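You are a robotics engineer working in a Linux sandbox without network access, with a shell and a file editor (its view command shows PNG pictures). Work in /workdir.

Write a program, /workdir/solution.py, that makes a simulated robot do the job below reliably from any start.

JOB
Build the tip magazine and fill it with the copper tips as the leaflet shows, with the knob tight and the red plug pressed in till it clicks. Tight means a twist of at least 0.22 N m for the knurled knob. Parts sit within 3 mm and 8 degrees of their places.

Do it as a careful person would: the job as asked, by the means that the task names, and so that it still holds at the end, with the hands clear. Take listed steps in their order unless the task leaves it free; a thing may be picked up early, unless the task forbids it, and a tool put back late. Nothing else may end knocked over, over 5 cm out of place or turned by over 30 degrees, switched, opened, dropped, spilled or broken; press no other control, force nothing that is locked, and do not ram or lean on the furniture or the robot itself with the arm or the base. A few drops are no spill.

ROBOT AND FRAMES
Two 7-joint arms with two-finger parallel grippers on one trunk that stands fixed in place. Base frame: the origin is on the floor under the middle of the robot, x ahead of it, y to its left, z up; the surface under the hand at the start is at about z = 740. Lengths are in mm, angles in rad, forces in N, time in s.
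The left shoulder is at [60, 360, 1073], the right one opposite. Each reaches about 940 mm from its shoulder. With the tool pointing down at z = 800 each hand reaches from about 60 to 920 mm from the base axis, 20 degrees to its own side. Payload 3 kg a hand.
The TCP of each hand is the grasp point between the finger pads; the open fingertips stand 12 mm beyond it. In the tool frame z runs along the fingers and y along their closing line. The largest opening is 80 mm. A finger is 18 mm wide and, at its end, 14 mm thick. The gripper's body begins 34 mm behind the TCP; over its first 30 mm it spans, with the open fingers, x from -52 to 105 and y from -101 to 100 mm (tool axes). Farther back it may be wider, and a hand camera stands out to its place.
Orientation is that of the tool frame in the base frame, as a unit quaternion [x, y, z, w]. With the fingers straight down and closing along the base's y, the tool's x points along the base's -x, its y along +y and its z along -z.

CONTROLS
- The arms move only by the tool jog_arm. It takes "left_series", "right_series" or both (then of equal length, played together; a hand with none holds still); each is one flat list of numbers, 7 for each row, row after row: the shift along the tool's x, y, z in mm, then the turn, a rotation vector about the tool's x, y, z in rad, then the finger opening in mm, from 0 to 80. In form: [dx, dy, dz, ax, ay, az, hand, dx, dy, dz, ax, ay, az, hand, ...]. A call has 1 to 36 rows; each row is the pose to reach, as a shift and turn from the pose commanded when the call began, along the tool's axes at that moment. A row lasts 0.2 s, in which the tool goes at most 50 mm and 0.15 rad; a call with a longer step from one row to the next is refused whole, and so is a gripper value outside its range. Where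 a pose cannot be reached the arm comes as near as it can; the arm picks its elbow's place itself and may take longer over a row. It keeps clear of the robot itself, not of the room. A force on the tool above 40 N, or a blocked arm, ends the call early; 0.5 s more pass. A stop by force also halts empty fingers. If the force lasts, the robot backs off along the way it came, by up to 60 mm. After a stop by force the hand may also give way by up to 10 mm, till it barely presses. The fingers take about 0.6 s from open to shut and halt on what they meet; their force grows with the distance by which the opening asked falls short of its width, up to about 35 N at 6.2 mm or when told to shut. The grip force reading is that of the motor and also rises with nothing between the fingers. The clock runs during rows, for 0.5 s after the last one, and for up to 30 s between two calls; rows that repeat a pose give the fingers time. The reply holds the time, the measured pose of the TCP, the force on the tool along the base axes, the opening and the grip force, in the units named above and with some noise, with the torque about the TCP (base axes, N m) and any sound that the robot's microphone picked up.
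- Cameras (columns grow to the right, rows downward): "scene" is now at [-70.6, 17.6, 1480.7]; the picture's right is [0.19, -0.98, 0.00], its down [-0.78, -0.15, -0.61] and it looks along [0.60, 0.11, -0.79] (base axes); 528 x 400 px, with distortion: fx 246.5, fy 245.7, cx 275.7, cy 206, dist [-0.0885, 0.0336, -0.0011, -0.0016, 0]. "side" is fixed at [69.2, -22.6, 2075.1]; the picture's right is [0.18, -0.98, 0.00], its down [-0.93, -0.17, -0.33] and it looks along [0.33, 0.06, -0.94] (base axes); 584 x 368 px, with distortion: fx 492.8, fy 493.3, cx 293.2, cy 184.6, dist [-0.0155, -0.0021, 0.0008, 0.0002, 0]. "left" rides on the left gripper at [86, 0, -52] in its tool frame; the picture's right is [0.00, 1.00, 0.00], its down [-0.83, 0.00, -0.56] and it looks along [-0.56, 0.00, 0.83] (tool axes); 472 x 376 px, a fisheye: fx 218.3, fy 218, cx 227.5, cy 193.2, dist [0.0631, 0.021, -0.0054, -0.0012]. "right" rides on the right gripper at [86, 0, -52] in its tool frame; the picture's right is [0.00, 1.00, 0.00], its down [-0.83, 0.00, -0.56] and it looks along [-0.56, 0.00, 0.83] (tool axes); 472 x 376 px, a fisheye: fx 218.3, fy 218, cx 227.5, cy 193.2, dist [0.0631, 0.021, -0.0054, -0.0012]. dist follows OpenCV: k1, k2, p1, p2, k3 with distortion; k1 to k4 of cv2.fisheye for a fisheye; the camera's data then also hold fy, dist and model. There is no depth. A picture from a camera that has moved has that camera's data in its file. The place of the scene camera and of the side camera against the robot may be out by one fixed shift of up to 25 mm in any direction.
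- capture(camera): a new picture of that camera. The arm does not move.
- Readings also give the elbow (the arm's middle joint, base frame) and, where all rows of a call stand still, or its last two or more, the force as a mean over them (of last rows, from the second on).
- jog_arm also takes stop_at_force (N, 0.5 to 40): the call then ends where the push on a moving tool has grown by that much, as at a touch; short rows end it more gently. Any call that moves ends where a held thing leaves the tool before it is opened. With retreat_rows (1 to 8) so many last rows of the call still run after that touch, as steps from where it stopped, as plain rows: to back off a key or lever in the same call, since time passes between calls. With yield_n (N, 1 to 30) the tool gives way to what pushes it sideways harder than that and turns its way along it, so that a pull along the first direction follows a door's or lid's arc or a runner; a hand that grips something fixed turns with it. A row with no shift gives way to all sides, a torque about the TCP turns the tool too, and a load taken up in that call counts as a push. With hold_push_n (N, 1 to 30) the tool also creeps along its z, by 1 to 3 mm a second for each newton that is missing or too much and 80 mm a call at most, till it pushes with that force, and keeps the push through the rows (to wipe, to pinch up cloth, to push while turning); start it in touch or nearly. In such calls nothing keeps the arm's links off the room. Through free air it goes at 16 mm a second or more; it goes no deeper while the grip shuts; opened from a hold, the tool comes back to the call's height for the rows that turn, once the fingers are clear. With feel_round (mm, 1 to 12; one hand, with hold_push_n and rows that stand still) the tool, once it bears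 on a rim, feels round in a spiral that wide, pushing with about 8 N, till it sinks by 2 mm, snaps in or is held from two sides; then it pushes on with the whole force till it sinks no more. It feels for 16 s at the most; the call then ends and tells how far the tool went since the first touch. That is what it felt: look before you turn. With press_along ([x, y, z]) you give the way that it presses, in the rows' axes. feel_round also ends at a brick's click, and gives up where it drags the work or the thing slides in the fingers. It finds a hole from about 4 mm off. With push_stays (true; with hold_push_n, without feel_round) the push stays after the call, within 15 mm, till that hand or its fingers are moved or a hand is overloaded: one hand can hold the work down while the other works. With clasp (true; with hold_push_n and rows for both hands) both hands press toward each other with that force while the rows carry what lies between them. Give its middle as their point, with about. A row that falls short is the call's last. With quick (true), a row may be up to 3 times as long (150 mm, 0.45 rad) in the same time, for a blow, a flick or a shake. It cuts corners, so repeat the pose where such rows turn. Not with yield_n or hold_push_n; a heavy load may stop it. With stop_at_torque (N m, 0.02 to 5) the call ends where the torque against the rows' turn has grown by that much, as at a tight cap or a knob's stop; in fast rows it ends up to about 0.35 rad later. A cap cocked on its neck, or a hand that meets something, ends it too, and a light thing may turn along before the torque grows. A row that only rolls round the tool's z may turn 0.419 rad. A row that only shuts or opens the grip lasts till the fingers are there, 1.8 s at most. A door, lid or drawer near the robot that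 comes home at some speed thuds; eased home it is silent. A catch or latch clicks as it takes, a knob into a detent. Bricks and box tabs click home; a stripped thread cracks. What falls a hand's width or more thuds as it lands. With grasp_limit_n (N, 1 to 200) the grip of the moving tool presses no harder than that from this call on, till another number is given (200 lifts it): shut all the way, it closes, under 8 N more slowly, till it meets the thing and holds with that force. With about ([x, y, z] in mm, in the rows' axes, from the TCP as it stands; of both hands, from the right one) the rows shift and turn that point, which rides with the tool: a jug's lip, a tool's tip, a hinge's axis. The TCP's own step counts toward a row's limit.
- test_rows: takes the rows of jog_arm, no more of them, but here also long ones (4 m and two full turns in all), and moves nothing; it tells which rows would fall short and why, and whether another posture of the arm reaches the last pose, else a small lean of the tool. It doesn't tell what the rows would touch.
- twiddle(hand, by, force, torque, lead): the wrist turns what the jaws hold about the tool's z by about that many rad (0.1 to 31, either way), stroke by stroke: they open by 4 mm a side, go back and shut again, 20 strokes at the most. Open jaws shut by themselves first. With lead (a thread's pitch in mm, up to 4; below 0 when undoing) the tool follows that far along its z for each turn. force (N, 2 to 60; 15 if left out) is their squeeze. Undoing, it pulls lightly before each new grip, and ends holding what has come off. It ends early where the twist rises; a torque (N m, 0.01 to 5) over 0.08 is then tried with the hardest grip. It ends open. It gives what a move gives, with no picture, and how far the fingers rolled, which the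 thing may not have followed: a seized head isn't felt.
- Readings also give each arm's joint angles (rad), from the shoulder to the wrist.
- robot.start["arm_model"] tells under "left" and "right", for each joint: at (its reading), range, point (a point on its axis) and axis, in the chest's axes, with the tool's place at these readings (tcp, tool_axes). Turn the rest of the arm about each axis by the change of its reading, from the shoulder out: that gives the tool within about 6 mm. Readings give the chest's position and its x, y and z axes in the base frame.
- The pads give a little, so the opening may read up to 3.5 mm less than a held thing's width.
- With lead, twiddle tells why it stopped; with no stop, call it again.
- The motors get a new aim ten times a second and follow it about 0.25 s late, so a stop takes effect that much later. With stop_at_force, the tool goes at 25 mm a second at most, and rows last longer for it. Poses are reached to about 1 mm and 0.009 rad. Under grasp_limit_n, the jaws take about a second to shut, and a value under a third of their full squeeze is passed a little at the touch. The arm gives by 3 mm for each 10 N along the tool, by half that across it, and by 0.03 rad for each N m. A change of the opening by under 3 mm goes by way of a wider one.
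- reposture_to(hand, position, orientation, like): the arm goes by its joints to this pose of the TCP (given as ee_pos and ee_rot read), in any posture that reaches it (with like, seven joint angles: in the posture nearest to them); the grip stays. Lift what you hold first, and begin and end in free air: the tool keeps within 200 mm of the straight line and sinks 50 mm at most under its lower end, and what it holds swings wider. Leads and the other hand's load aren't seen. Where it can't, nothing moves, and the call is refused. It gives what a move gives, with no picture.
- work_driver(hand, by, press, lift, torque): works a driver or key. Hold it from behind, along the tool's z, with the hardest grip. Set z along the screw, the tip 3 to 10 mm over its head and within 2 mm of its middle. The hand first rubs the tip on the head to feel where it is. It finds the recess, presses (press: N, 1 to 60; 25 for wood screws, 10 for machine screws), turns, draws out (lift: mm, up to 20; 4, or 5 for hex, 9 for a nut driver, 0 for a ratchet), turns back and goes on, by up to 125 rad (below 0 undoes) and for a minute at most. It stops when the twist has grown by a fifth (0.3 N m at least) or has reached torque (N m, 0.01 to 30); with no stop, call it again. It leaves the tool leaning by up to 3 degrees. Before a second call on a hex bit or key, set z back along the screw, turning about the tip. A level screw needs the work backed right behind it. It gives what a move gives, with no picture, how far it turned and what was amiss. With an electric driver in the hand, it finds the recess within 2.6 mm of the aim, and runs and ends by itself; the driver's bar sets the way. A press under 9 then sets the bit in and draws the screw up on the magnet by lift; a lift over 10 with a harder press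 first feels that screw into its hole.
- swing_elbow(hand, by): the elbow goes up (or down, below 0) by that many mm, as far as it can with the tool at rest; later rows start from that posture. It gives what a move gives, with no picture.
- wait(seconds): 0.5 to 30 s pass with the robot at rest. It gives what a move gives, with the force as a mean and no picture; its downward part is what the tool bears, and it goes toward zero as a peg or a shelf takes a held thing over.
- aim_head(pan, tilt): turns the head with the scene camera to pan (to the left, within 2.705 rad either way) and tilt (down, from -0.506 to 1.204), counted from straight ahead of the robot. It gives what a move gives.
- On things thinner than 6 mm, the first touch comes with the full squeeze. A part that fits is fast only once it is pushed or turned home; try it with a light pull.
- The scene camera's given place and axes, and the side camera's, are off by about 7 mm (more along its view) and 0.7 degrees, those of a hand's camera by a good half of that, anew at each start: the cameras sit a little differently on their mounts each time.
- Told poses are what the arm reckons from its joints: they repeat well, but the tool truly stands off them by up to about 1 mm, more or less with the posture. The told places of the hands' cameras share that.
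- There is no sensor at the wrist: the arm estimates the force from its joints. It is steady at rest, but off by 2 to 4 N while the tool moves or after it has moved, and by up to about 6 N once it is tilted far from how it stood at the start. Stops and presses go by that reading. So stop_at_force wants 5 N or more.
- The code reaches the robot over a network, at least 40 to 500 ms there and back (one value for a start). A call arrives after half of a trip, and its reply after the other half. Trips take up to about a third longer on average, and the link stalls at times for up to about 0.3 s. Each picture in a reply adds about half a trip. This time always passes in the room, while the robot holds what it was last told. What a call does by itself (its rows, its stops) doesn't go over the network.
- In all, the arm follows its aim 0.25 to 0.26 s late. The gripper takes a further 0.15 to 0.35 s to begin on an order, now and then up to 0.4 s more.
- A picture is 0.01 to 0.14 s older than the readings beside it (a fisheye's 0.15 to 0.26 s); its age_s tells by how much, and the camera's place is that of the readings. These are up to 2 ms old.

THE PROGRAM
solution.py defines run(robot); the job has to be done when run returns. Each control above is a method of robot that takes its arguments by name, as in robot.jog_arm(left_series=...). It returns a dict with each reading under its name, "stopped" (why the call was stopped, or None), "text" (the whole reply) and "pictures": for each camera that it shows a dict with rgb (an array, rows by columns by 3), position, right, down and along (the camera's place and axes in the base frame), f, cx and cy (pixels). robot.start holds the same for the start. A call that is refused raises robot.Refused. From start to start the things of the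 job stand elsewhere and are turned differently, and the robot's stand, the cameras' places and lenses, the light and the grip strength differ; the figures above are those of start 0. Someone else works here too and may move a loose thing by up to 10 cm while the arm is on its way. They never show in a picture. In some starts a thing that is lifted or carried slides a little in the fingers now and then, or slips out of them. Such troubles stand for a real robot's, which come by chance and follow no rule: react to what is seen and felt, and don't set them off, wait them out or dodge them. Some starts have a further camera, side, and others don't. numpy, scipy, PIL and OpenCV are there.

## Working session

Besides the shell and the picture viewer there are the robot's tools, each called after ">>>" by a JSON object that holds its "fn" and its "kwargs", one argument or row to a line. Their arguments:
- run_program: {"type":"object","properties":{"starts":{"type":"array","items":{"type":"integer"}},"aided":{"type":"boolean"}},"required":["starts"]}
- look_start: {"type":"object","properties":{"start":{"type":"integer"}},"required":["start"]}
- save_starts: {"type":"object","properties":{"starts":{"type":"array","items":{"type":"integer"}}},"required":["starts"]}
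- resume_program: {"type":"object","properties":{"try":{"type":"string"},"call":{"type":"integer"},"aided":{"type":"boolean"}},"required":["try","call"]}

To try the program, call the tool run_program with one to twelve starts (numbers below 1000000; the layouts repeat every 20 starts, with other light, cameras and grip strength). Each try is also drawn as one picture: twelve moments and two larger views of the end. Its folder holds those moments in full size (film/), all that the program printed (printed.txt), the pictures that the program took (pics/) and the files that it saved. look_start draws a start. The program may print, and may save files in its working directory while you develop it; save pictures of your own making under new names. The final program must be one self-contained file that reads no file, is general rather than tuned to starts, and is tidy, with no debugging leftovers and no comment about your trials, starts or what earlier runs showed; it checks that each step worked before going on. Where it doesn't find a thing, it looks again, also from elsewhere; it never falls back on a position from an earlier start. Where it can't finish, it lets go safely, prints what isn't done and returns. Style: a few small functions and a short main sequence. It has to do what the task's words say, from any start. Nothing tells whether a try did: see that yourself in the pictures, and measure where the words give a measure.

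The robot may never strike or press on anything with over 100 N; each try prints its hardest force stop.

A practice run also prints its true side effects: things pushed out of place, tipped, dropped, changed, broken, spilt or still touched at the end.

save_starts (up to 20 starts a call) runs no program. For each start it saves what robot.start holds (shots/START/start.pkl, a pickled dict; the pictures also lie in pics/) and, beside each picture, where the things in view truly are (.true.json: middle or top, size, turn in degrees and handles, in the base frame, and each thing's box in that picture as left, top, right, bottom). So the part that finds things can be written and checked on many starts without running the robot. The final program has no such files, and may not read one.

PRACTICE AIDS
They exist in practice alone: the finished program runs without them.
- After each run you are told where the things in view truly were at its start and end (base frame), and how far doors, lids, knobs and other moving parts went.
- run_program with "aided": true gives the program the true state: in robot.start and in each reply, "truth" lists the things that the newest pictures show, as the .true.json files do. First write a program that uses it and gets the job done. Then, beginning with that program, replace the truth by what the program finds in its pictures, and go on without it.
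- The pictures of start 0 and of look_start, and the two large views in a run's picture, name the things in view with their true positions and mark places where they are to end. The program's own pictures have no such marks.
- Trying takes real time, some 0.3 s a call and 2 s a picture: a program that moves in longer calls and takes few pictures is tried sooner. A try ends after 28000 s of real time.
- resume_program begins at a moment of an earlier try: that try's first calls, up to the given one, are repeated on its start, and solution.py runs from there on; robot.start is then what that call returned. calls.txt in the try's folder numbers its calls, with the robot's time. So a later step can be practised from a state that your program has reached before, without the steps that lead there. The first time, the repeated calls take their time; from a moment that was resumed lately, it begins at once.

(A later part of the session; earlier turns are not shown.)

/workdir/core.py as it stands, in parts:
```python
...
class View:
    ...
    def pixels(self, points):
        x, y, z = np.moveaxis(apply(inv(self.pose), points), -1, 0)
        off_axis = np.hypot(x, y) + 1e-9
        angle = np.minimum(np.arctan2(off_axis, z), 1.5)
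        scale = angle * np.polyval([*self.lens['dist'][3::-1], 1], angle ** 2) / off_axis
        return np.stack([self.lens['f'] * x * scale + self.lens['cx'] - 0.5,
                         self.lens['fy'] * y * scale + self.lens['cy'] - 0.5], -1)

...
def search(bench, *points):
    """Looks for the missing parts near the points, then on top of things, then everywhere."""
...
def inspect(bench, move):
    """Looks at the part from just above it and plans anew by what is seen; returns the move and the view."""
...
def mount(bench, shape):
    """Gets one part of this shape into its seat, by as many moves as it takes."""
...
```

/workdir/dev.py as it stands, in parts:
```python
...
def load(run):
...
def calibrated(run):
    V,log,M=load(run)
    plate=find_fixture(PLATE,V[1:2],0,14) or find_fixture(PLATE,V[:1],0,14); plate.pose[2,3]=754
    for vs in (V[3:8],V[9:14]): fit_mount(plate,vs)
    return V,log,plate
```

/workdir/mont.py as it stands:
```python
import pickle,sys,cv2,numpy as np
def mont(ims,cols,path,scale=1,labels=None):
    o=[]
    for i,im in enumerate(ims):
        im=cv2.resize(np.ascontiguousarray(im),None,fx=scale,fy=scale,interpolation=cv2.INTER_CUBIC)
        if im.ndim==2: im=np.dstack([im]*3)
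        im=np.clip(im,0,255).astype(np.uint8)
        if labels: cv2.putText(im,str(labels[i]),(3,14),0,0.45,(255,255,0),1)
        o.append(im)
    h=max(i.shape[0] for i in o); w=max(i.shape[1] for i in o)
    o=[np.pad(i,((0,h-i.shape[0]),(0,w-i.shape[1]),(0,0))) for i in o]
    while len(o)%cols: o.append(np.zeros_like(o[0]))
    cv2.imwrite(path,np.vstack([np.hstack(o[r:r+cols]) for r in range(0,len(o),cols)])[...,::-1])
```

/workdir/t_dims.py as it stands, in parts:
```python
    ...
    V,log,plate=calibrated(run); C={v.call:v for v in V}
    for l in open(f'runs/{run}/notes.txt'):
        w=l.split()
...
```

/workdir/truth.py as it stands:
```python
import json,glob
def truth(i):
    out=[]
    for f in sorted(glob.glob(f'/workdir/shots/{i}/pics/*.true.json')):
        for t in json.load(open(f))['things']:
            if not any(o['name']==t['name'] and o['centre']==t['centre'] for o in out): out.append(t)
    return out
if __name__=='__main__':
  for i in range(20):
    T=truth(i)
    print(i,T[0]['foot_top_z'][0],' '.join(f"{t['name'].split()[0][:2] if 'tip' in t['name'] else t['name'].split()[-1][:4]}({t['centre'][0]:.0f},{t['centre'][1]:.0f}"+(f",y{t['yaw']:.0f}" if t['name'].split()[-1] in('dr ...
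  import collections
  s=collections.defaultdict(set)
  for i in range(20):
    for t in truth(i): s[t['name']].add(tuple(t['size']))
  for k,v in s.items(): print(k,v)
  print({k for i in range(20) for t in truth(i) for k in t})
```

```bash
cd /workdir && cat src/g_work.py wrap.py ev.py dev.py
```

```text
# ---------------------------------------------------------------- the work

def inspect(bench, move):
    """Looks at the part from just above it and plans anew by what is seen; returns the move and the view."""
    hand, part = move.hand, move.part
    travel(bench, hand, shift(z=65) @ move.grasp, width_at(part, move.grasp) + GAP)
    view = hand.look()
    seen = identify([Thing(part.shape, part.pose)] + guesses_at(part.shape, part.foot), [view], bench.near(part))
    note('hover', seen)
    if seen.quality < seen.least_quality or seen.shape is not part.shape:
        raise Trouble(f'the {part.shape.name} is not where it was')
    part.pose = seen.pose
    return plan(bench, [part]), view


def pick(bench, move, view):
    """Takes the part, after measuring it once more between the fingers."""
    hand, part, width = move.hand, move.part, width_at(move.part, move.grasp)
    travel(bench, hand, shift(z=25) @ move.grasp, width + GAP)
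    if not hand.move(move.grasp, rest=2, stop_at_force=6):
        raise Trouble(f'the fingers met something beside the {part.shape.name}')
    before = part.pose
    support = fit(part, [view, hand.look()], LEVEL, (6, 4, 3, 2), bench.near(part))
    note('low', share(support), (part.pose - before)[:3, 3])
    if share(support) < 0.4 or apart(part.pose, before) > 3.5:
        raise Trouble(f'the {part.shape.name} is not between the fingers')
    hand.move(opening=0, rest=2)
    note('shut', hand.read('grip_width'), width)
    if not 0.5 * width < hand.read('grip_width') < width + 3:
        raise Trouble(f'the fingers missed the {part.shape.name}')
    grip = inv(hand.pose) @ part.pose
    hand.held = Thing(part.shape, shift(y=-apply(inv(hand.pose), part.middle)[1]) @ grip)
    bench.loose.remove(part)


def measure_held(hand, view):
    """Finds how the held part lies in the fingers now, and returns it as a thing in the room."""
    part = Thing(hand.held.shape, hand.pose @ hand.held.pose)
    part.quality = share(fit(part, [view], IN_FINGERS, (9, 6, 4, 3, 2), frame=hand.pose))
    note('held', part.quality, (inv(hand.pose) @ part.pose @ inv(hand.held.pose))[:3, 3], rotvec(inv(hand.pose) @ part.pose @ inv(hand.held.pose)) / DEG)
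    hand.held.pose = inv(hand.pose) @ part.pose
    return part


def let_go(hand):
    """Opens a little and goes up; returns the part as it was left."""
    part = Thing(hand.held.shape, hand.pose @ hand.held.pose)
    hand.held = None
    if hand.opening == 0:
        hand.move(opening=hand.read('grip_width') + 6, rest=3)
    hand.move(shift(z=25) @ hand.aim, shift(z=60) @ hand.aim, step=15, rest=2)
    return part


def set_down(bench, hand, pose):
    """Sets the held part on the table with the tool at about this pose."""
    travel(bench, hand, shift(z=15) @ pose)
    measure_held(hand, hand.look())
    x, y, _, yaw, lean, _ = hand.coordinates(pose)
    hand.move(put_on((x, y, TABLE), hand.held, yaw, lean), step=3, stop_at_force=5)
    part = let_go(hand)
    note('left', part)
    tilted = min((rest[1] * DEG for rest in part.shape.rests), key=lambda t: abs(t - tilt(part.pose)))
    bench.loose.append(resting(part.shape, (*part.middle[:2], TABLE), bearing(part.pose[:, 2 if tilted else 0]), tilted))


def aim_at_seat(bench, move, seat):
    """Brings the held part over its seat and measures both; returns the tool's pose for the part at home."""
    hand, base = move.hand, move.base
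    travel(bench, hand, shift(z=hand.held.shape.entry + 14) @ base.pose @ seat @ inv(hand.held.pose))
    view = hand.look()
    part = measure_held(hand, view)
    before = base.pose
    support = fit(base, [view], LEVEL, (6, 4, 3, 2), bench.near(base) + [part])
    note('base', share(support), (base.pose - before)[:3, 3], base.pose[2, 3])
    home = base.pose @ seat @ inv(hand.held.pose)
    if part.quality < 0.35 or clearance(home, hand_boxes(part.shape.width + 4), bench.cloud()) < -1:
        raise Trouble(f'the {part.shape.name} has shifted in the fingers')
    return home


def insert(hand, home, entry):
    """Lowers the held part to home, feeling for the hole where it catches; returns whether it got there."""
    hand.move(shift(z=entry + 5) @ home, step=10, rest=1)
    for _ in range(3):
        hand.move(home, step=3, stop_at_force=6)
        note('down', (hand.pose - home)[:3, 3], hand.read('force'))
        if hand.pose[2, 3] - home[2, 3] > 3:
            hand.move(rest=3, hold_push_n=8, feel_round=3)
            note('feel', (hand.pose - home)[:3, 3])
        if hand.pose[2, 3] - home[2, 3] < 3:
            return True
    return False


def measure_seated(bench, hand, part, base, seat):
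    """Looks at a part on its base; returns how far it is from its seat, or infinity if it isn't seen."""
    views = [hand.look()]
    fit(base, views, LEVEL, others=bench.near(base) + [part])
    part.quality = share(fit(part, views, LEVEL, (8, 5, 3, 2), bench.near(part)))
    note('set', part.quality, (part.pose - base.pose @ seat)[:3, 3])
    return norm((part.pose - base.pose @ seat)[:3, 3]) if part.quality > 0.45 else np.inf


def screw_down(hand, home):
    """Turns the knob, which rests on the thread, until it is tight."""
    for _ in range(4):
        hand.do('twiddle', hand=hand.side, by=17, torque=0.4, lead=1.25)
        hand.opening = float(hand.read('grip_width'))
        note('twiddle', (hand.pose - home)[:3, 3], extra(hand))
        if hand.reply['stopped']:
            return 'torque' in hand.reply['stopped']
        hand.move(shift(z=-min(3, hand.aim[2, 3] - home[2, 3])) @ hand.aim)
    return False


def press_in(hand):
    """Presses the plug down, harder each time, until it clicks."""
    for options in ({'hold_push_n': 14}, {'hold_push_n': 20, 'feel_round': 2}, {'hold_push_n': 28}):
        if 'snap' not in hand.heard:
            hand.move(rest=8, **options)
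            note('push', hand.pose[:3, 3], extra(hand))
    return 'snap' in hand.heard


def seat(bench, move):
    """Puts the held part into its seat, fastens it, lets go and checks that it sits."""
    hand, shape, place = move.hand, move.part.shape, inv(move.base.pose) @ move.goal
    hand.heard = ''
    for _ in range(2):
        home = aim_at_seat(bench, move, place)
        if insert(hand, shift(z=7.5 * (shape is KNOB)) @ home, shape.entry):
            break
    else:
        raise Trouble(f'the {shape.name} does not go in')
    fast = screw_down(hand, home) if shape is KNOB else press_in(hand) if shape is PLUG else True
    let_go(hand)
    part = Thing(shape, move.base.pose @ place)
    if measure_seated(bench, hand, part, move.base, place) > 2.5 or not fast:
        raise Trouble(f'the {shape.name} does not sit fast')
    bench.built.append(part)


def free_hand(bench, hand):
    """Sets down what the hand still holds; returns whether it held anything."""
    if hand.held and hand.read('grip_width') > 5:
        points, part = bench.cloud(), Thing(hand.held.shape, hand.pose @ hand.held.pose)
        poses = (put_on(spot, hand.held, bearing(spot - hand.shoulder), 0) for spot in free_spots(bench, part, points))
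        set_down(bench, hand, next(pose for pose in poses if ease(hand, pose, 60, points) > 0))
        return True
    hand.held = None
    return False


def mount(bench, shape):
    """Gets one part of this shape into its seat, by as many moves as it takes."""
    count = len(bench.built)
    for _ in range(12):
        move = plan(bench, [part for part in bench.loose if part.shape is shape])
        if not move:
            raise Trouble(f'no {shape.name} can be taken')
        hand, part = move.hand, move.part
        try:
            move, view = inspect(bench, move)
            if move and move.hand is hand:
                pick(bench, move, view)
                if move.base:
                    seat(bench, move)
                else:
                    set_down(bench, hand, move.goal @ inv(part.pose) @ move.grasp)
        except Trouble as trouble:
            note('TROUBLE', trouble)
            place = hand.pose[:3, 3]
            if not free_hand(bench, hand):
                bench.loose = [other for other in bench.loose if apart(other.pose, part.pose) > 60]
                search(bench, part.middle, place)
        if len(bench.built) > count:
            return
    raise Trouble(f'the {shape.name} could not be put in')


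def run(robot):
    bench = Bench(robot)
    survey(bench)
    for shape in ORDER:
        mount(bench, shape)
    for hand in bench.hands:
        park(hand)


# ======== practice recorder (not part of the final program)
_run = run
CALL = 0
Thing.__repr__ = lambda t: f'{t.shape.name} q{t.quality:.2f} {t.middle.round(1)} t{tilt(t.pose)/DEG:.0f}' + (f' b{bearing(t.pose[:,2])/DEG:.0f}' if tilt(t.pose) > .03 else '')
def note(*a):
    np.set_printoptions(precision=2, suppress=True, linewidth=170)
    with open('notes.txt', 'a') as f: print(CALL, *[round(float(x), 2) if isinstance(x, (float, np.floating)) else x for x in a], file=f)
def extra(hand):
    return [l for l in hand.reply['text'].split('\n') if not l.startswith(('left_', 'right_', 'chest', 'head', 'left joints', 'right joints'))]
import pickle, time, os
RESUME = None
SHAPES = {s.name: s for s in ORDER + [PLATE, RACK, LEAFLET]}
STATES = {}
_plan, _survey, _mount = plan, survey, mount
def save_state(bench):
    STATES[CALL] = ([[(t.shape.name, t.pose.copy()) for t in l] for l in (bench.fixed, bench.built, bench.loose)], [(h.mount.copy(), h.aim.copy(), h.opening) for h in bench.hands])
    pickle.dump(STATES, open('states.pkl', 'wb'))
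def plan(bench, parts):
    save_state(bench)
    return _plan(bench, parts)
_take_stock = take_stock
def take_stock(bench, *a):
    save_state(bench)
    return _take_stock(bench, *a)
def survey(bench):
    if not RESUME: return _survey(bench)
    lists, hands = pickle.load(open(f'/workdir/runs/{RESUME[0]}/states.pkl', 'rb'))[RESUME[1]]
    bench.fixed, bench.built, bench.loose = [[Thing(SHAPES[n], p) for n, p in l] for l in lists]
    for h, (m, a, o) in zip(bench.hands, hands): h.mount[:] = m; h.aim = a; h.opening = o
STEP = 0
def mount(bench, shape):
    global STEP
    STEP += 1
    if len(bench.built) < STEP: _mount(bench, shape)
#EXTRA
def run(robot):
    log = []
    class Proxy:
        start = robot.start
        Refused = robot.Refused
        def __getattr__(s, name):
            def call(**kw):
                r = getattr(robot, name)(**kw)
                log.append((name, kw, r))
                globals()['CALL'] = len(log)
                if r.get('stopped'): note('STOP', r['stopped'].split(';')[0][11:90])
                return r
            return call
    t0 = time.time()
    try:
        _run(Proxy())
    except Exception as e:
        import traceback; note('CRASH', traceback.format_exc()[-700:]); print('CRASH', e)
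    finally:
        for _, _, r in log:
            for p in r['pictures'].values(): p.pop('rgb', None)
        pickle.dump(({k: v for k, v in robot.start.items() if k != 'pictures'}, log), open('log.pkl', 'wb'))
        note('real', round(time.time() - t0), 'cpu', round(time.process_time()))
import sys,glob,re
import numpy as np
for d in [x for a in sys.argv[1:] for x in sorted(glob.glob(f'/workdir/runs/{a}*'))]:
    L=open(d+'/notes.txt').read().split('\n'); print('==',d.split('/')[-1]); prev=None; mins={}; cur=''
    for l in L:
        w=l.split()
        if len(w)<2: continue
        k=w[1]; show=k not in('hover','low','shut','held','base','down','set','plan','found','stock','STOP','push','twiddle')
        vec=[np.array(x.split(),float) for x in re.findall(r'\[([-\d. ]+)\]',l)]
        if k=='plan': show=w[2]!='seat_move' and prev!='hover'; cur=' '.join(w[4:6])
        if k=='found': show=int(w[0])!=30 and int(w[0])!=31
        if k=='stock': show=not l.endswith('[]')
        if k=='STOP': show='as much as was' not in l and 'torque' not in l and 'sank' not in l
        if k in('low','held','base','set','hover'):
            q=float(w[2]) if k!='hover' else float(re.search(r' q([\d.]+)',l).group(1))
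            mins[k]=min(mins.get(k,(9,)),(q,cur.split()[0]))
            if k=='held': show=abs(vec[0]).max()>2.5 or abs(vec[1]).max()>4
            elif k!='hover': show=abs(vec[0]).max()>(1.5 if k=='set' else 2.2)
        if k=='twiddle': show='torque' in l; l=re.sub(r"'t: [\d.]+', |'stopped.*",'',l)
        if k=='push': show='snap' not in l
        if k=='feel': l+=' '+cur
        if show: print(l[:170])
        prev=k
    print('min',mins)
import glob,pickle,json,time,os,sys
os.environ['OMP_NUM_THREADS']='1'; os.environ['OPENBLAS_NUM_THREADS']='1'
open('/workdir/core.py','w').write(''.join(open(f).read() for f in sorted(glob.glob('/workdir/src/[a-z]_*.py'))))
import core
from core import *
core.note=print
Thing.__repr__ = lambda t: f'{t.shape.name} q{t.quality:.2f} {t.middle.round(1)} t{tilt(t.pose)/DEG:.0f}' + (f' b{bearing(t.pose[:,2])/DEG:.0f}' if tilt(t.pose) > .03 else '')
from mont import mont
from truth import truth
np.set_printoptions(precision=2,suppress=True,linewidth=170)
def told(r,s):
    T=shift(*r[s+'_ee_pos']); T[:3,:3]=Rotation.from_quat(r[s+'_ee_rot']).as_matrix(); return T
def overlay(view,things,size=300,others=(),pad=10,focus=None):
    qs=[]
    for t in things:
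        P,_=t.shape.outline(apply(inv(t.pose),view.eye)); P=apply(t.pose,P); q=view.pixels(P); s=view.sees(P,[o for o in list(others)+list(things) if o is not t]); qs.append(q[s] if s.any() else q[:1])
    q=np.vstack(qs); f=q if focus is None else qs[focus]
    lo=np.clip(f.min(0)-pad,0,[440,350]).astype(int); hi=np.clip(f.max(0)+pad,lo+20,[472,376]).astype(int); S=size/max(hi-lo)
    im=cv2.resize(view.lens['rgb'][lo[1]:hi[1],lo[0]:hi[0]],None,fx=S,fy=S,interpolation=cv2.INTER_CUBIC)
    im=(255*(im/255)**.7).astype(np.uint8)
    for k,qq in enumerate(qs):
      for u in qq: cv2.circle(im,tuple((((u-lo+.5)*S-.5)*8).astype(int)),5,[(0,255,0),(255,255,0),(0,255,255),(255,0,255)][k%4],-1,cv2.LINE_AA,3)
    return im
import re
def load(run):
    d=glob.glob(f'/workdir/runs/{run}')[-1]; start,log=pickle.load(open(d+'/log.pkl','rb'))
    mounts={'left':np.zeros(6),'right':np.zeros(6)}; last=start; views=[]
    for i,(name,kw,r) in enumerate(log):
        if 'left_ee_pos' in r: last=r
        if name=='capture' and kw['camera'] in mounts:
            s=kw['camera']
            if 'rgb' not in r['pictures'][s]: r['pictures'][s]['rgb']=cv2.imread(sorted(glob.glob(f'{d}/pics/*.png'),key=lambda f:int(f.split('/')[-1].split('_')[0]))[len(glob.glob(f'{d}/pics/000*.png'))+len(views)])[...,::-1].copy()
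            v=View(r['pictures'][s],told(last,s),last[s+'_grip_width'],mounts[s]); v.side=s; v.truth=r.get('truth'); v.call=i+1; views.append(v)
    return views,log,mounts
def survey_views(run):
    V,log,M=load(run); V=V[:14]
    plate=find_fixture(PLATE,V[:1],0,14) or find_fixture(PLATE,V[1:2],0,14); plate.pose[2,3]=754
    for vs in(V[4:9],V[9:14]): fit_mount(plate,vs)
    T=[]
    for v in V:
        for t in v.truth or []:
            if t not in T: T.append(t)
    return V,plate,T

NAME={'bronze bush':BUSH,'magazine drum':DRUM,'large copper tip':LARGE,'small copper tip':SMALL,'amber magazine cover':COVER,'knurled knob':KNOB,'dust plug':PLUG}
def versus(t,T):
    m=apply(t.pose,(12.5,0,8)) if t.shape is COVER else t.middle
    c=[x for x in T if x['name'] in NAME]
    if not c: return None,99
    b=min(c,key=lambda x:norm(np.array(x['centre'])-m)); return b,(m-b['centre'])[:2]

def calibrated(run):
    V,log,M=load(run)
    plate=find_fixture(PLATE,V[1:2],0,14) or find_fixture(PLATE,V[:1],0,14); plate.pose[2,3]=754
    for vs in (V[3:8],V[9:14]): fit_mount(plate,vs)
    return V,log,plate
```

View /workdir/start0/pics/000_scene.png

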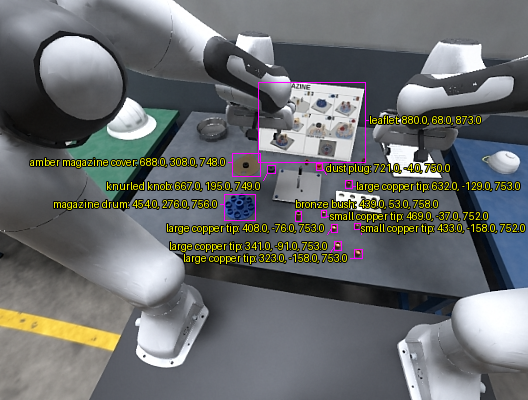

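```bash
cd /workdir && ls runs v | head -100; python3 ev.py 010
```

```text
runs:
002_start0
003_start0
004_start0
005_start1
005_start10
005_start11
005_start4
006_start0
007_start0
007_start3
008_start8
009_start1
009_start10
009_start11
009_start16
009_start18
009_start3
010_start1
010_start11
010_start16
010_start3

v:
a.png
b.png
bush.png
knob.png
leaf.png
plug.png
side0.png
side1.png
tip.png
tip2.png
== 010_start1
42 feel [ 0.87 -0.86 -0.77] bronze bush
100 plan shift_move left large tip q0.61 [536.6  57.5 749.7] t90 b86 -> [ 324.58 -142.49  749.73]
112 left large tip q0.00 [ 317.5 -130.2  749.9] t91 b118
112 plan flip_move left large tip q0.00 [ 317.5 -130.2  749.7] t90 b118 -> [315.15 -95.08 740.13]
123 left large tip q0.00 [314.6 -96.  754.2] t6 b105
158 STOP row 13 (left hand): the held thing left the tool
158 TROUBLE a part slipped out of the fingers
164 found small tip q0.73 [486.5 101.4 752.7] t180 b67
185 STOP row 23 (right hand): the held thing left the tool
185 TROUBLE a part slipped out of the fingers
191 found small tip q0.40 [580.2  39.7 747.7] t90 b-87
191 plan flip_move left small tip q0.73 [486.5 101.4 752.7] t180 b67 -> [351.48 136.58 756.62]
203 left small tip q0.00 [340.7 144.6 756.3] t92 b143
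203 plan shift_move left small tip q0.00 [340.7 144.6 747.7] t90 b143 -> [353.74 150.64 747.73]
215 left small tip q0.00 [340.  143.4 752.8] t4 b99
227 left small tip q0.00 [341.5 144.1 755.6] t94 b143
227 plan shift_move left small tip q0.00 [341.5 144.1 747.7] t90 b143 -> [353.74 150.64 747.73]
238 left small tip q0.00 [347.1 138.1 748.7] t89 b-120
238 plan flip_move right small tip q0.00 [347.1 138.1 747.7] t90 b-120 -> [343.44 132.73 740.05]
250 left small tip q0.00 [341.8 132.6 753. ] t4 b-98
264 plan shift_move left small tip q0.40 [580.2  39.7 747.7] t90 b-87 -> [383.84 180.62 747.73]
272 held 0.74 [-0.37  0.42 -1.11] [-0.13  6.15  1.35]
275 left small tip q0.00 [378.  169.2 749.3] t96 b-122
275 plan flip_move right small tip q0.00 [378.  169.2 747.7] t90 b-122 -> [343.44 132.73 740.05]
288 left small tip q0.00 [343.5 131.3 752.7] t3 b-154
330 STOP o hard, or the strokes slip, at about 0.38 N m
332 TROUBLE the knob does not sit fast
338 stock (0,) ['knob']
338 found knob q0.72 [ 359.5 -284.3  821.4] t18 b-91
340 TROUBLE the knob is not where it was
342 CRASH le "solution.py", line 1166, in mount
    search(bench, part.middle, place)
  File "solution.py", line 811, in search
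    views += look_around(bench, bench.hands_by_nearness(point)[0], point)
  File "solution.py", line 802, in look_around
    travel(bench, hand, tool_pose((x, y, TABLE + height), bearing(way) + hand.sign * yaw * DEG), 80)
  File "solution.py", line 756, in travel
    raise Trouble('the hand was stopped on its way')
<run_path>.Trouble: the hand was stopped on its way
342 real 773 cpu 34
min {'hover': (0.12, 'knob'), 'low': (0.51, 'large'), 'held': (0.56, 'small'), 'base': (0.68, 'large'), 'set': (0.72, 'drum')}
== 010_start11
42 feel [ 0.54 -0.02 -1.6 ] bronze bush
84 plan shift_move right large tip q0.45 [ 595.1 -227.8  753.7] t0 -> [ 507.84 -219.94  740.  ]
96 left large tip q0.00 [ 508.3 -219.   754.4] t1
162 plan shift_move right small tip q0.52 [771.8 -94.3 752.7] t0 -> [478.08 -99.88 740.  ]
174 left small tip q0.00 [478.7 -99.3 752.6] t0
188 plan shift_move left cover q0.40 [935.8 426.4 748. ] t0 -> [783.04 440.36 740.  ]
195 TROUBLE the hand was stopped on its way
200 left cover q0.00 [788.2 439.7 788. ] t45 b-174
202 TROUBLE the cover is not where it was
208 found cover q0.70 [796.4 441.1 748. ] t0
215 STOP row 8 (left hand): the held thing left the tool
215 TROUBLE a part slipped out of the fingers
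221 found cover q0.69 [796.5 441.2 748. ] t0
232 feel [ 1.02 -0.36 -0.13] cover q0.69
250 twiddle [ 3.57  0.16 -0.39] ['fingers rolled: 12.409', 'strokes: 6', 
268 real 677 cpu 26
min {'hover': (0.16, 'cover'), 'low': (0.63, 'knob'), 'held': (0.58, 'cover'), 'base': (0.69, 'red'), 'set': (0.7, 'drum')}
== 010_start16
52 held 0.63 [-0.18 -0.25 -0.07] [ 0.09 -0.03 -4.37]
97 plan flip_move left large tip q0.53 [ 578.4 -188.3  749.7] t90 b150 -> [314.08 -94.86 740.13]
100 plan shift_move right large tip q0.53 [ 578.  -189.4  749.7] t90 b-35 -> [ 660.24 -248.22  749.73]
112 left large tip q0.00 [ 645.7 -251.3  751.2] t89 b-170
112 plan flip_move right large tip q0.00 [ 645.7 -251.3  749.7] t90 b-170 -> [ 610.72 -281.54  740.13]
123 left large tip q0.00 [ 609.4 -281.3  753.7] t4 b-158
198 STOP row 9 (left hand): the held thing left the tool
198 TROUBLE a part slipped out of the fingers
204 found cover q0.72 [641.7 370.2 748. ] t0
229 feel [ 0.68 -1.44  0.67] knob q0.74
234 twiddle [ 0.08 -1.14 -2.33] ['fingers rolled: 4.695', 'strokes: 4', 
251 real 553 cpu 21
min {'hover': (0.49, 'large'), 'low': (0.61, 'knob'), 'held': (0.58, 'knob'), 'base': (0.68, 'knob'), 'set': (0.68, 'small')}
== 010_start3
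42 feel [ 0.82 -1.4  -0.73] bronze bush
177 feel [ 1.04 -0.76 -0.06] cover q0.48
196 twiddle [-0.03  0.11 -0.89] ['fingers rolled: 4.643', 'strokes: 4', 
214 real 561 cpu 21
min {'hover': (0.6, 'small'), 'low': (0.65, 'red'), 'held': (0.55, 'small'), 'base': (0.68, 'small'), 'set': (0.64, 'red')}
```

View /workdir/v/leaf.png

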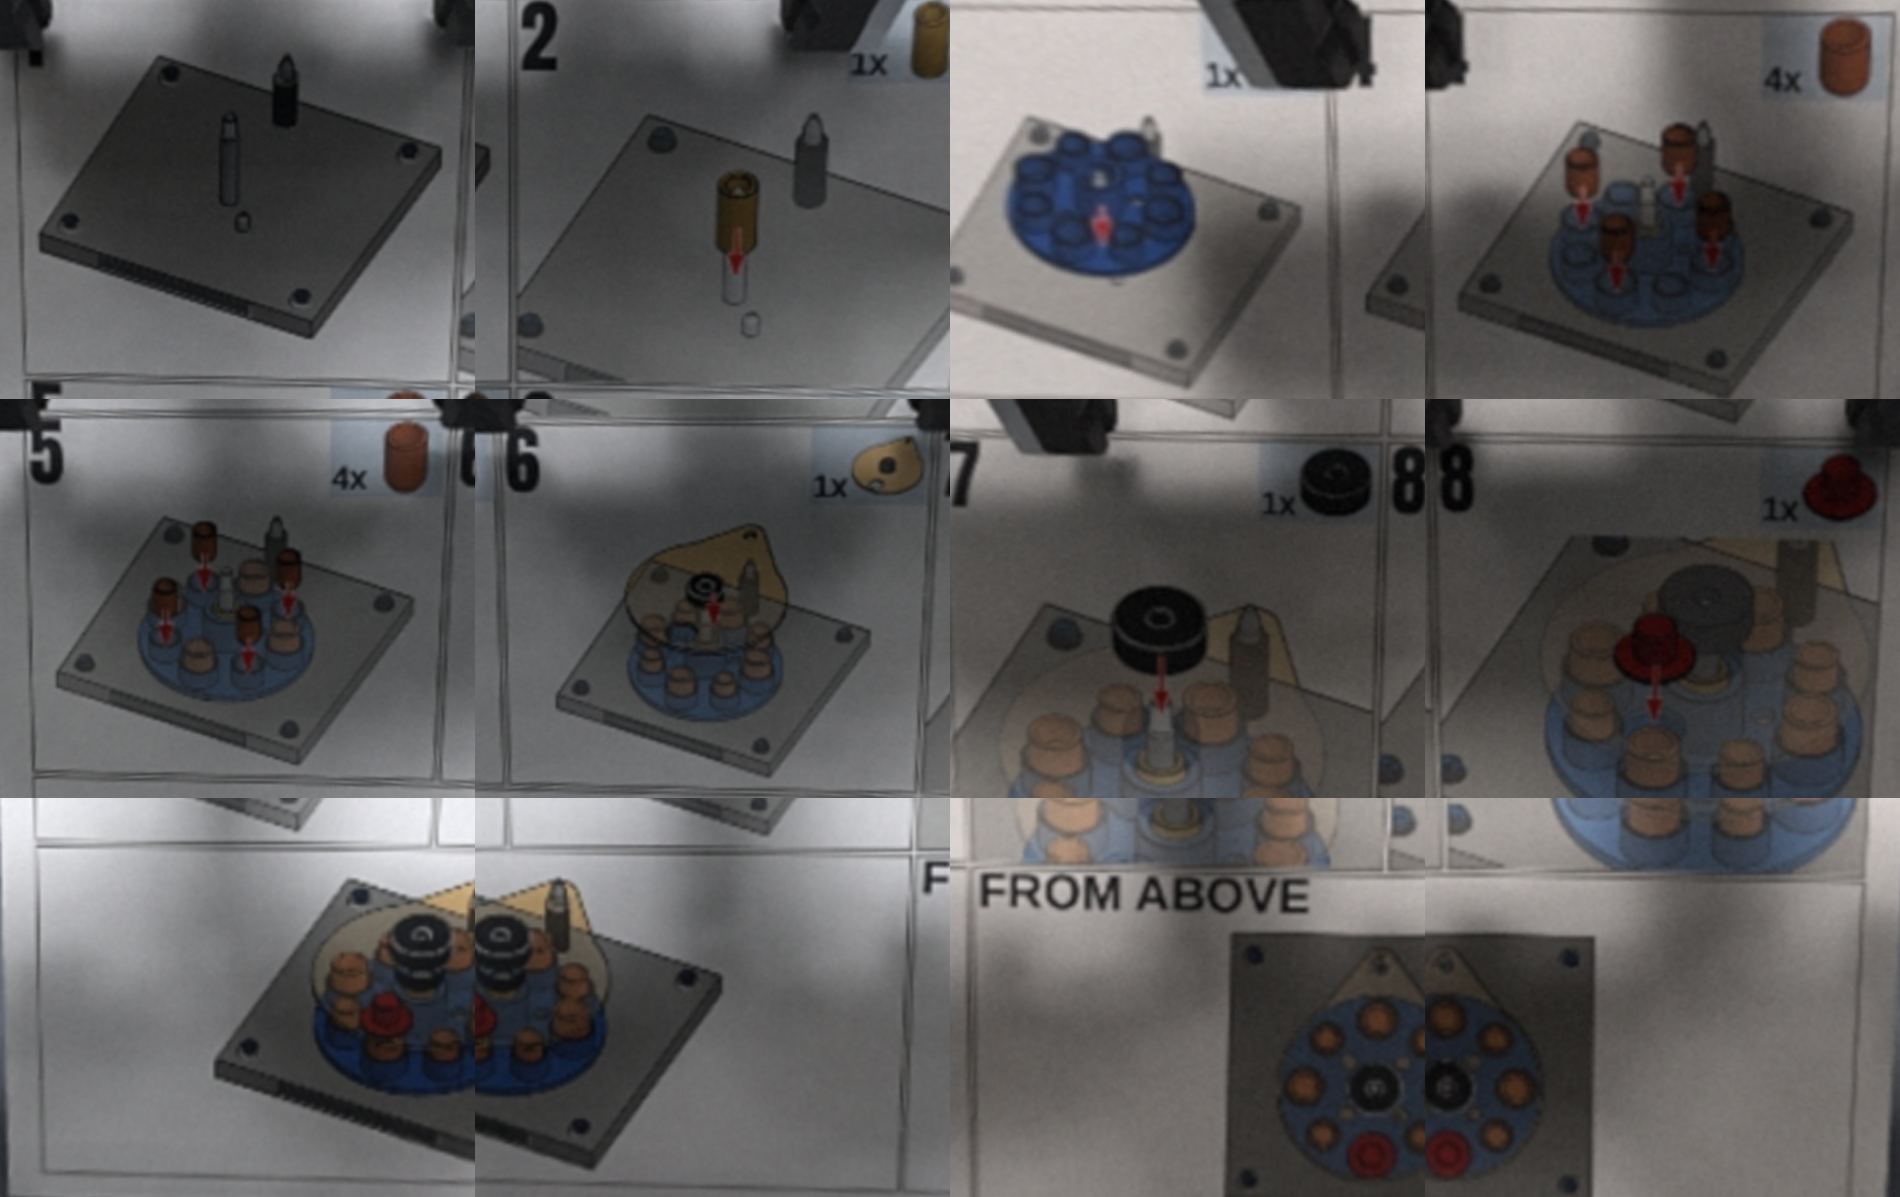

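```bash
cd /workdir && awk '$1>=186 && $1<=262' runs/010_start1/notes.txt | cut -c1-200; echo; awk '$1>=186 && $1<=202' runs/010_start11/notes.txt | cut -c1-200; python3 - <<'E'
import pickle
s,log=pickle.load(open('/workdir/runs/010_start11/log.pkl','rb'))
for i in (193,194):
    print(i+1,log[i][0]); print(log[i][2]['text'][:1500])
E
```

```text
191 found small tip q0.40 [580.2  39.7 747.7] t90 b-87
191 stock (0,) []
191 plan flip_move left small tip q0.73 [486.5 101.4 752.7] t180 b67 -> [351.48 136.58 756.62]
194 hover small tip q0.71 [487.6 101.2 752.7] t180 b156
194 plan flip_move left small tip q0.73 [487.6 101.2 752.7] t180 b156 -> [351.48 136.58 756.62]
197 low 0.77 [-0.86  0.14  0.76]
198 shut 14.9 15.56
200 held 0.91 [-0.43 -0.19  0.56] [0.07 1.63 0.01]
203 left small tip q0.00 [340.7 144.6 756.3] t92 b143
203 plan shift_move left small tip q0.00 [340.7 144.6 747.7] t90 b143 -> [353.74 150.64 747.73]
205 hover small tip q0.64 [342.7 143.5 747.7] t90 b-36
205 plan flip_move left small tip q0.00 [342.7 143.5 747.7] t90 b-36 -> [341.07 144.55 740.05]
208 low 0.71 [-0.66  0.57  1.1 ]
209 shut 14.9 15.56
212 held 0.56 [-0.2  -0.37 -0.01] [0.49 1.26 2.29]
215 left small tip q0.00 [340.  143.4 752.8] t4 b99
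215 plan seat_move left small tip q0.00 [340.  143.4 752.6] t0 -> [548.57 139.01 759.75]
217 hover small tip q0.87 [337.9 144.4 752.6] t180 b-4
217 plan flip_move left small tip q0.00 [337.9 144.4 752.6] t180 b-4 -> [351.48 136.58 756.62]
220 low 0.8 [-0.09  0.28  0.5 ]
221 shut 14.9 15.55
224 held 0.82 [-0.5  -0.29  0.69] [ 0.17 -0.35 -0.13]
227 left small tip q0.00 [341.5 144.1 755.6] t94 b143
227 plan shift_move left small tip q0.00 [341.5 144.1 747.7] t90 b143 -> [353.74 150.64 747.73]
229 hover small tip q0.58 [345.7 141.3 747.7] t90 b141
229 plan shift_move left small tip q0.00 [345.7 141.3 747.7] t90 b141 -> [353.74 150.64 747.73]
232 low 0.62 [-0.36  0.4   0.88]
233 shut 14.9 15.56
235 held 0.7 [ 1.46 -0.32  0.21] [0.09 0.88 0.64]
238 left small tip q0.00 [347.1 138.1 748.7] t89 b-120
238 plan flip_move right small tip q0.00 [347.1 138.1 747.7] t90 b-120 -> [343.44 132.73 740.05]
241 hover small tip q0.53 [347.4 140.6 747.7] t90 b-121
241 plan flip_move right small tip q0.00 [347.4 140.6 747.7] t90 b-121 -> [343.44 132.73 740.05]
244 low 0.76 [-0.52 -0.94  0.79]
245 shut 14.9 15.56
247 held 0.86 [0.04 0.65 0.23] [-0.49  0.99 -1.35]
250 left small tip q0.00 [341.8 132.6 753. ] t4 b-98
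250 plan seat_move left small tip q0.00 [341.8 132.6 752.6] t0 -> [548.57 139.01 759.75]
253 hover small tip q0.67 [342.4 130.3 752.6] t0
253 plan seat_move left small tip q0.00 [342.4 130.3 752.6] t0 -> [548.57 139.01 759.75]
256 low 0.76 [ 0.28  0.01 -0.21]
257 shut 14.9 15.6
259 held 0.61 [-0.13 -0.25 -0.48] [-0.31  0.22 -0.02]
259 base 0.77 [ 0.11 -0.14  0.37] 754.13
261 down [0.21 0.04 0.05] [-1.3  1.2  0.5]

188 set 0.88 [0.69 0.18 0.24]
188 plan shift_move left cover q0.40 [935.8 426.4 748. ] t0 -> [783.04 440.36 740.  ]
190 hover cover q0.53 [939.9 429.8 748. ] t0
190 plan shift_move left cover q0.40 [939.9 429.8 748. ] t0 -> [782.84 441.02 740.  ]
193 low 0.67 [-0.02  0.23  0.37]
194 shut 26.5 27.6
195 TROUBLE the hand was stopped on its way
197 held 0.8 [-2.38 -0.13 -0.27] [ 0.27  0.32 -0.19]
200 left cover q0.00 [788.2 439.7 788. ] t45 b-174
200 plan seat_move left cover q0.00 [788.2 439.7 748. ] t0 -> [678.6  169.73 790.07]
202 hover cover q0.16 [790.5 440.7 748. ] t0
202 TROUBLE the cover is not where it was
194 jog_arm
t: 432.5
left_ee_pos: [936.2, 428.2, 761.5]
left_ee_rot: [0.906, 0.159, 0.386, -0.066]
left_force: [-2.3, 0.8, 0.4]
left_mean force: [-1.78, 0.91, 0.33]
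left_ft_torque: [-0.18, -0.12, -0.08]
left_grip_width: 26.5
left_grasp_force: 25.8
left_joint angles: [-2.85, -1.637, 2.318, 0.726, 0.895, 0.244, -3.004]
left_elbow: [376.2, 327.9, 996.1]
right_ee_pos: [400.0, -540.3, 999.0]
right_ee_rot: [-0.001, 1.0, 0.0, 0.001]
right_force: [0.4, -1.7, -1.2]
right_mean force: [0.53, -1.33, -1.31]
right_ft_torque: [0.09, 0.11, 0.04]
right_grip_width: 20.7
right_grasp_force: 0.1
right_joint angles: [-1.005, -0.459, 0.527, 2.681, 0.293, 0.883, -0.714]
right_elbow: [54.1, -274.1, 1388.0]
left joints allow a turn about the tool's z of: [0.698, -5.061]
chest position: [-0.1, -0.2, 1072.9]
chest axes: [[1.0, 0.0, 0.0], [0.0, 1.0, 0.0], [0.0, 0.0, 1.0]]
head pan, tilt: [0.164, 0.81]
195 jog_arm
t: 435.3
left_ee_pos: [824.5, 436.0, 811.1]
left_ee_rot: [0.905, 0.17, 0.383, -0.073]
left_force: [-0.7, -0.3, 1.3]
left_ft_torque: [-0.14, -0.17, -0.08]
left_grip_width: 26.5
left_grasp_force: 26.2
left_joint angles: [-2.869, -1.03, 2.875, 1.543, 1.052, -0.213, -3.663]
left_elbow: [365.9, 296.9, 1166.9]
left hand out of reach, approached as far as the arm can: row 10 (row 10: joint 1, 3, 7 at its end (1 is at the shoulder); short by 6.0 mm and 0.0 rad)
right_ee_pos: [399.8, -540.4, 999.1]
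right_ee_rot: [-0.001, 1.0, 0.0, 0.002]
right_force: [1.2, -0.5, -0.3]
right_ft_torque: [0.01, 0.25, 0.03]
right_grip_width: 20.7
right_grasp_force: 0.1
right_joint angles: [-1.005, -0.457, 0.527, 2.681, 0.293, 0.883, -0.716]
right_elbow: [54.1, -274.1, 1388.0]
left joints allow a turn about the tool's z of: [2.443, -5.934]
chest position: [-0.2, -0.2, 1072.9]
chest axes: [[1.0, 0.0, 0.0001], [0.0, 1.0, -0.0001], [-0.0001, 0.0001, 1.0]]
head pan, tilt: [0.164, 0.81]
```

```bash
cd /workdir && python3 - <<'E'
import pickle,glob,numpy as np
import cv2
np.set_printoptions(precision=2,suppress=True,linewidth=170)
ims=[]
for d in sorted(glob.glob('runs/010*'))+sorted(glob.glob('runs/009*'))[-3:]+['runs/007_start0']:
    s,log=pickle.load(open(d+'/log.pkl','rb'))
    row=[]
    for side in('left','right'):
        R=np.array(s['arm_model'][side]['range'])
        J=np.array([r[side+'_joint angles'] for n,k,r in log if side+'_ee_pos' in r])
        print(d[5:],side,'min',J.min(0),'max',J.max(0))
        im=np.full((200,700,3),255,np.uint8)
        for j,c in enumerate([(0,0,255),(0,160,0),(255,0,0),(0,0,0),(255,0,255),(0,160,200),(160,160,0)]):
            cv2.polylines(im,[np.c_[np.linspace(0,699,len(J)),100-J[:,j]*26].astype(np.int32)],False,c,1,cv2.LINE_AA)
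        cv2.putText(im,d[5:]+side,(5,12),0,.4,(0,0,0)); im[-1]=0; im[:,-1]=0
        row.append(im)
    ims.append(np.hstack(row))
print(R.T); print(np.array(s['arm_model']['left']['range']).T)
cv2.imwrite('v/a.png',np.vstack(ims))
E
```

```text
010_start1 left min [-1.05 -0.56 -0.79  1.28 -2.17 -0.48 -3.15] max [1.25 1.24 1.44 2.84 0.52 1.86 2.07]
010_start1 right min [-1.8  -1.58 -0.33  0.75 -0.82  0.14 -3.6 ] max [0.75 1.19 2.21 2.84 2.17 2.27 1.33]
010_start11 left min [-2.87 -1.64 -0.09  0.73 -0.65 -0.21 -3.66] max [0.53 1.3  2.88 2.69 1.25 1.4  1.28]
010_start11 right min [-1.01 -0.46 -0.31  0.9  -0.76  0.31 -2.69] max [0.68 1.22 0.72 2.69 0.29 1.31 1.32]
010_start16 left min [-1.72 -0.96 -0.08  1.23 -0.9   0.13 -2.77] max [0.38 1.09 2.53 2.83 0.91 1.31 1.3 ]
010_start16 right min [-1.   -0.46 -0.27  0.99 -0.79 -0.38 -2.58] max [0.84 1.22 0.81 2.69 0.29 1.99 1.42]
010_start3 left min [-0.7  -0.41 -0.02  1.45 -0.79  0.19 -2.73] max [0.42 0.98 0.78 2.74 0.12 1.31 1.34]
010_start3 right min [-0.93 -0.44 -0.29  1.43 -0.89  0.13 -2.58] max [0.74 1.08 0.85 2.88 0.25 1.31 1.37]
009_start16 left min [-0.82 -0.43 -0.08  1.71 -0.63  0.11 -3.06] max [0.38 0.88 0.79 2.84 0.32 1.31 1.3 ]
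009_start16 right min [-0.95 -0.45 -0.27  1.26 -0.77 -0.14 -2.67] max [0.72 1.11 1.19 2.69 0.26 1.31 1.35]
009_start18 left min [-0.81 -0.42  0.03  1.74 -0.67  0.21 -2.66] max [0.46 0.76 0.7  2.71 0.18 1.31 1.35]
009_start18 right min [-0.83 -0.43 -0.31  1.67 -0.78  0.41 -2.63] max [0.52 0.94 0.76 2.69 0.18 1.31 1.35]
009_start3 left min [-1.16 -0.51 -0.02  1.45 -0.79 -0.58 -2.85] max [0.42 0.98 0.87 2.8  0.89 1.31 1.34]
009_start3 right min [-0.92 -0.44 -0.29  1.51 -0.94  0.12 -2.58] max [0.72 1.03 0.78 2.69 0.24 1.3  1.36]
007_start0 left min [-0.51 -0.43 -0.06  1.29 -0.82  0.16 -3.27] max [0.42 1.04 0.88 2.72 0.06 1.35 1.34]
007_start0 right min [-1.07 -0.53 -0.28  1.18 -0.92  0.08 -2.63] max [0.57 1.16 1.03 2.93 0.39 1.35 1.36]
[[-2.86 -1.73 -2.86  0.1  -2.86 -0.58 -3.65]
 [ 2.86  1.73  2.86  3.04  2.86  3.12  2.08]]
[[-2.86 -1.73 -2.86  0.1  -2.86 -0.58 -3.65]
 [ 2.86  1.73  2.86  3.04  2.86  3.12  2.08]]
```

View /workdir/v/a.png

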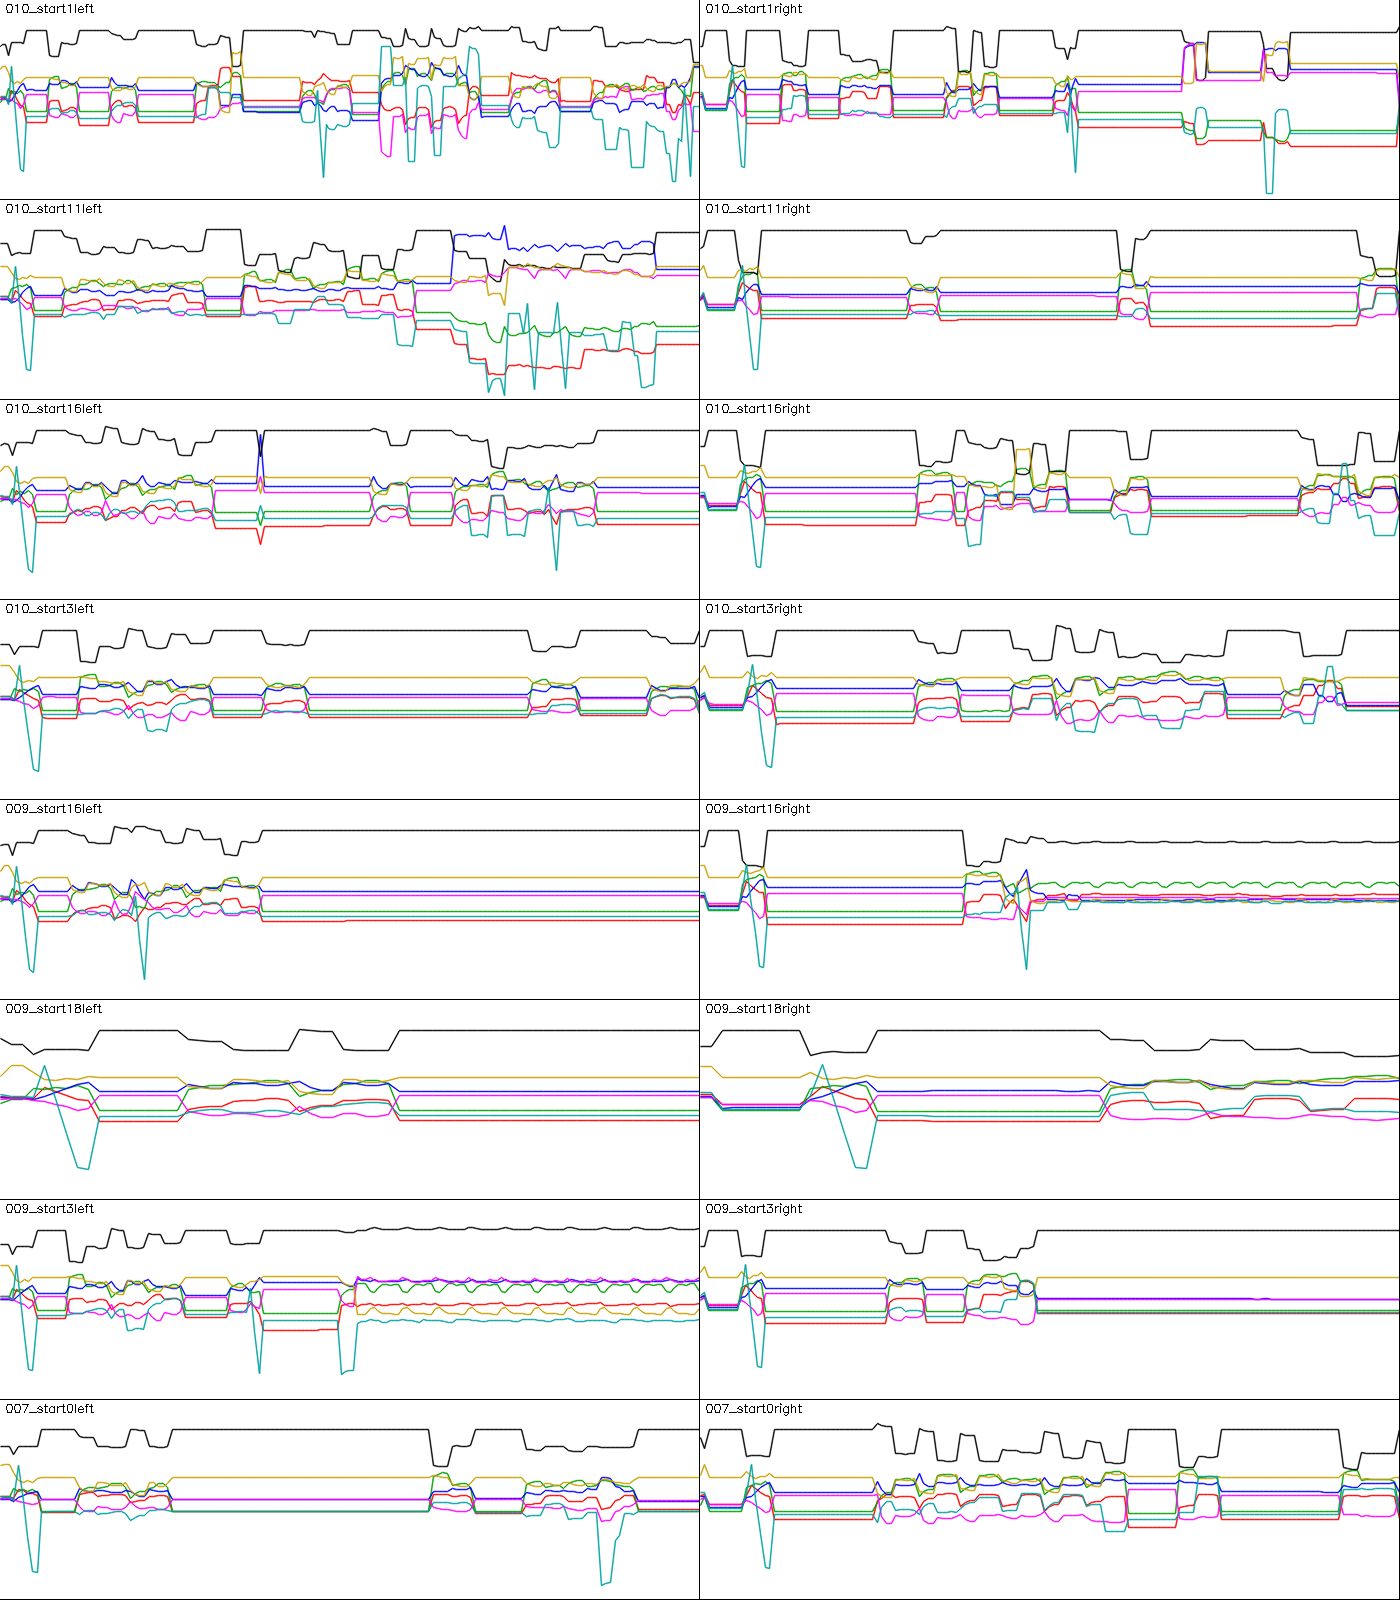

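```bash
cd /workdir && cat > t_hov.py <<'E'
from dev import *
out=[]
for run in ('010_start1','010_start16','010_start3','010_start11','009_start1','009_start16','009_start3','009_start11','009_start10'):
    try: V,log,plate=calibrated(run)
    except Exception as e: print(run,e); continue
    L=[l for l in open(f'runs/{run}/notes.txt') if ' hover ' in l and 'tip' in l]
    last=None
    for l in L:
        c=int(l.split()[0]); v=next(v for v in V if v.call==c)
        m=np.array(re.search(r'\[(.*?)\]',l).group(1).split(),float)
        T=[t for t in v.truth or [] if 'copper tip' in t['name'] and norm(np.array(t['centre'])[:2]-m[:2])<12]
        if not T: continue
        if last is not None and norm(last-m)<1: continue
        last=m
        v.mount=v.mount.copy(); out.append((run,c,v,T[0],[t for t in v.truth if t is not T[0]],l))
pickle.dump(out,open('hov.pkl','wb'))
ims=[]
for run,c,v,t,_,l in out:
    if t.get('tilt',0)>20 or len(ims)%3==0:
        q=v.pixels(np.array(t['centre'],float)).astype(int)
        im=cv2.resize(v.lens['rgb'][q[1]-32:q[1]+32,q[0]-32:q[0]+32],None,fx=3.5,fy=3.5,interpolation=cv2.INTER_CUBIC)
        cv2.putText(im,f"{run[2:]} {c} t{t.get('tilt',0)}",(2,12),0,.45,(0,255,0)); ims.append(im)
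print(len(out),len(ims)); print(out[3][3])
import inspect; print(inspect.signature(mont))
while len(ims)%7: ims.append(ims[0]*0)
cv2.imwrite('v/a.png',np.vstack([np.hstack(ims[i:i+7]) for i in range(0,len(ims),7)])[...,::-1])
E
python3 t_hov.py
```

```text
009_start11 list index out of range
76 32
{'name': 'large copper tip', 'centre': [537.0, 58.0, 750.0], 'size': [20.0, 20.0, 27.0], 'yaw': 176.0, 'tilt': 90, 'foot_top_z': [737.0, 762.0]}
(ims, cols, path, scale=1, labels=None)
```

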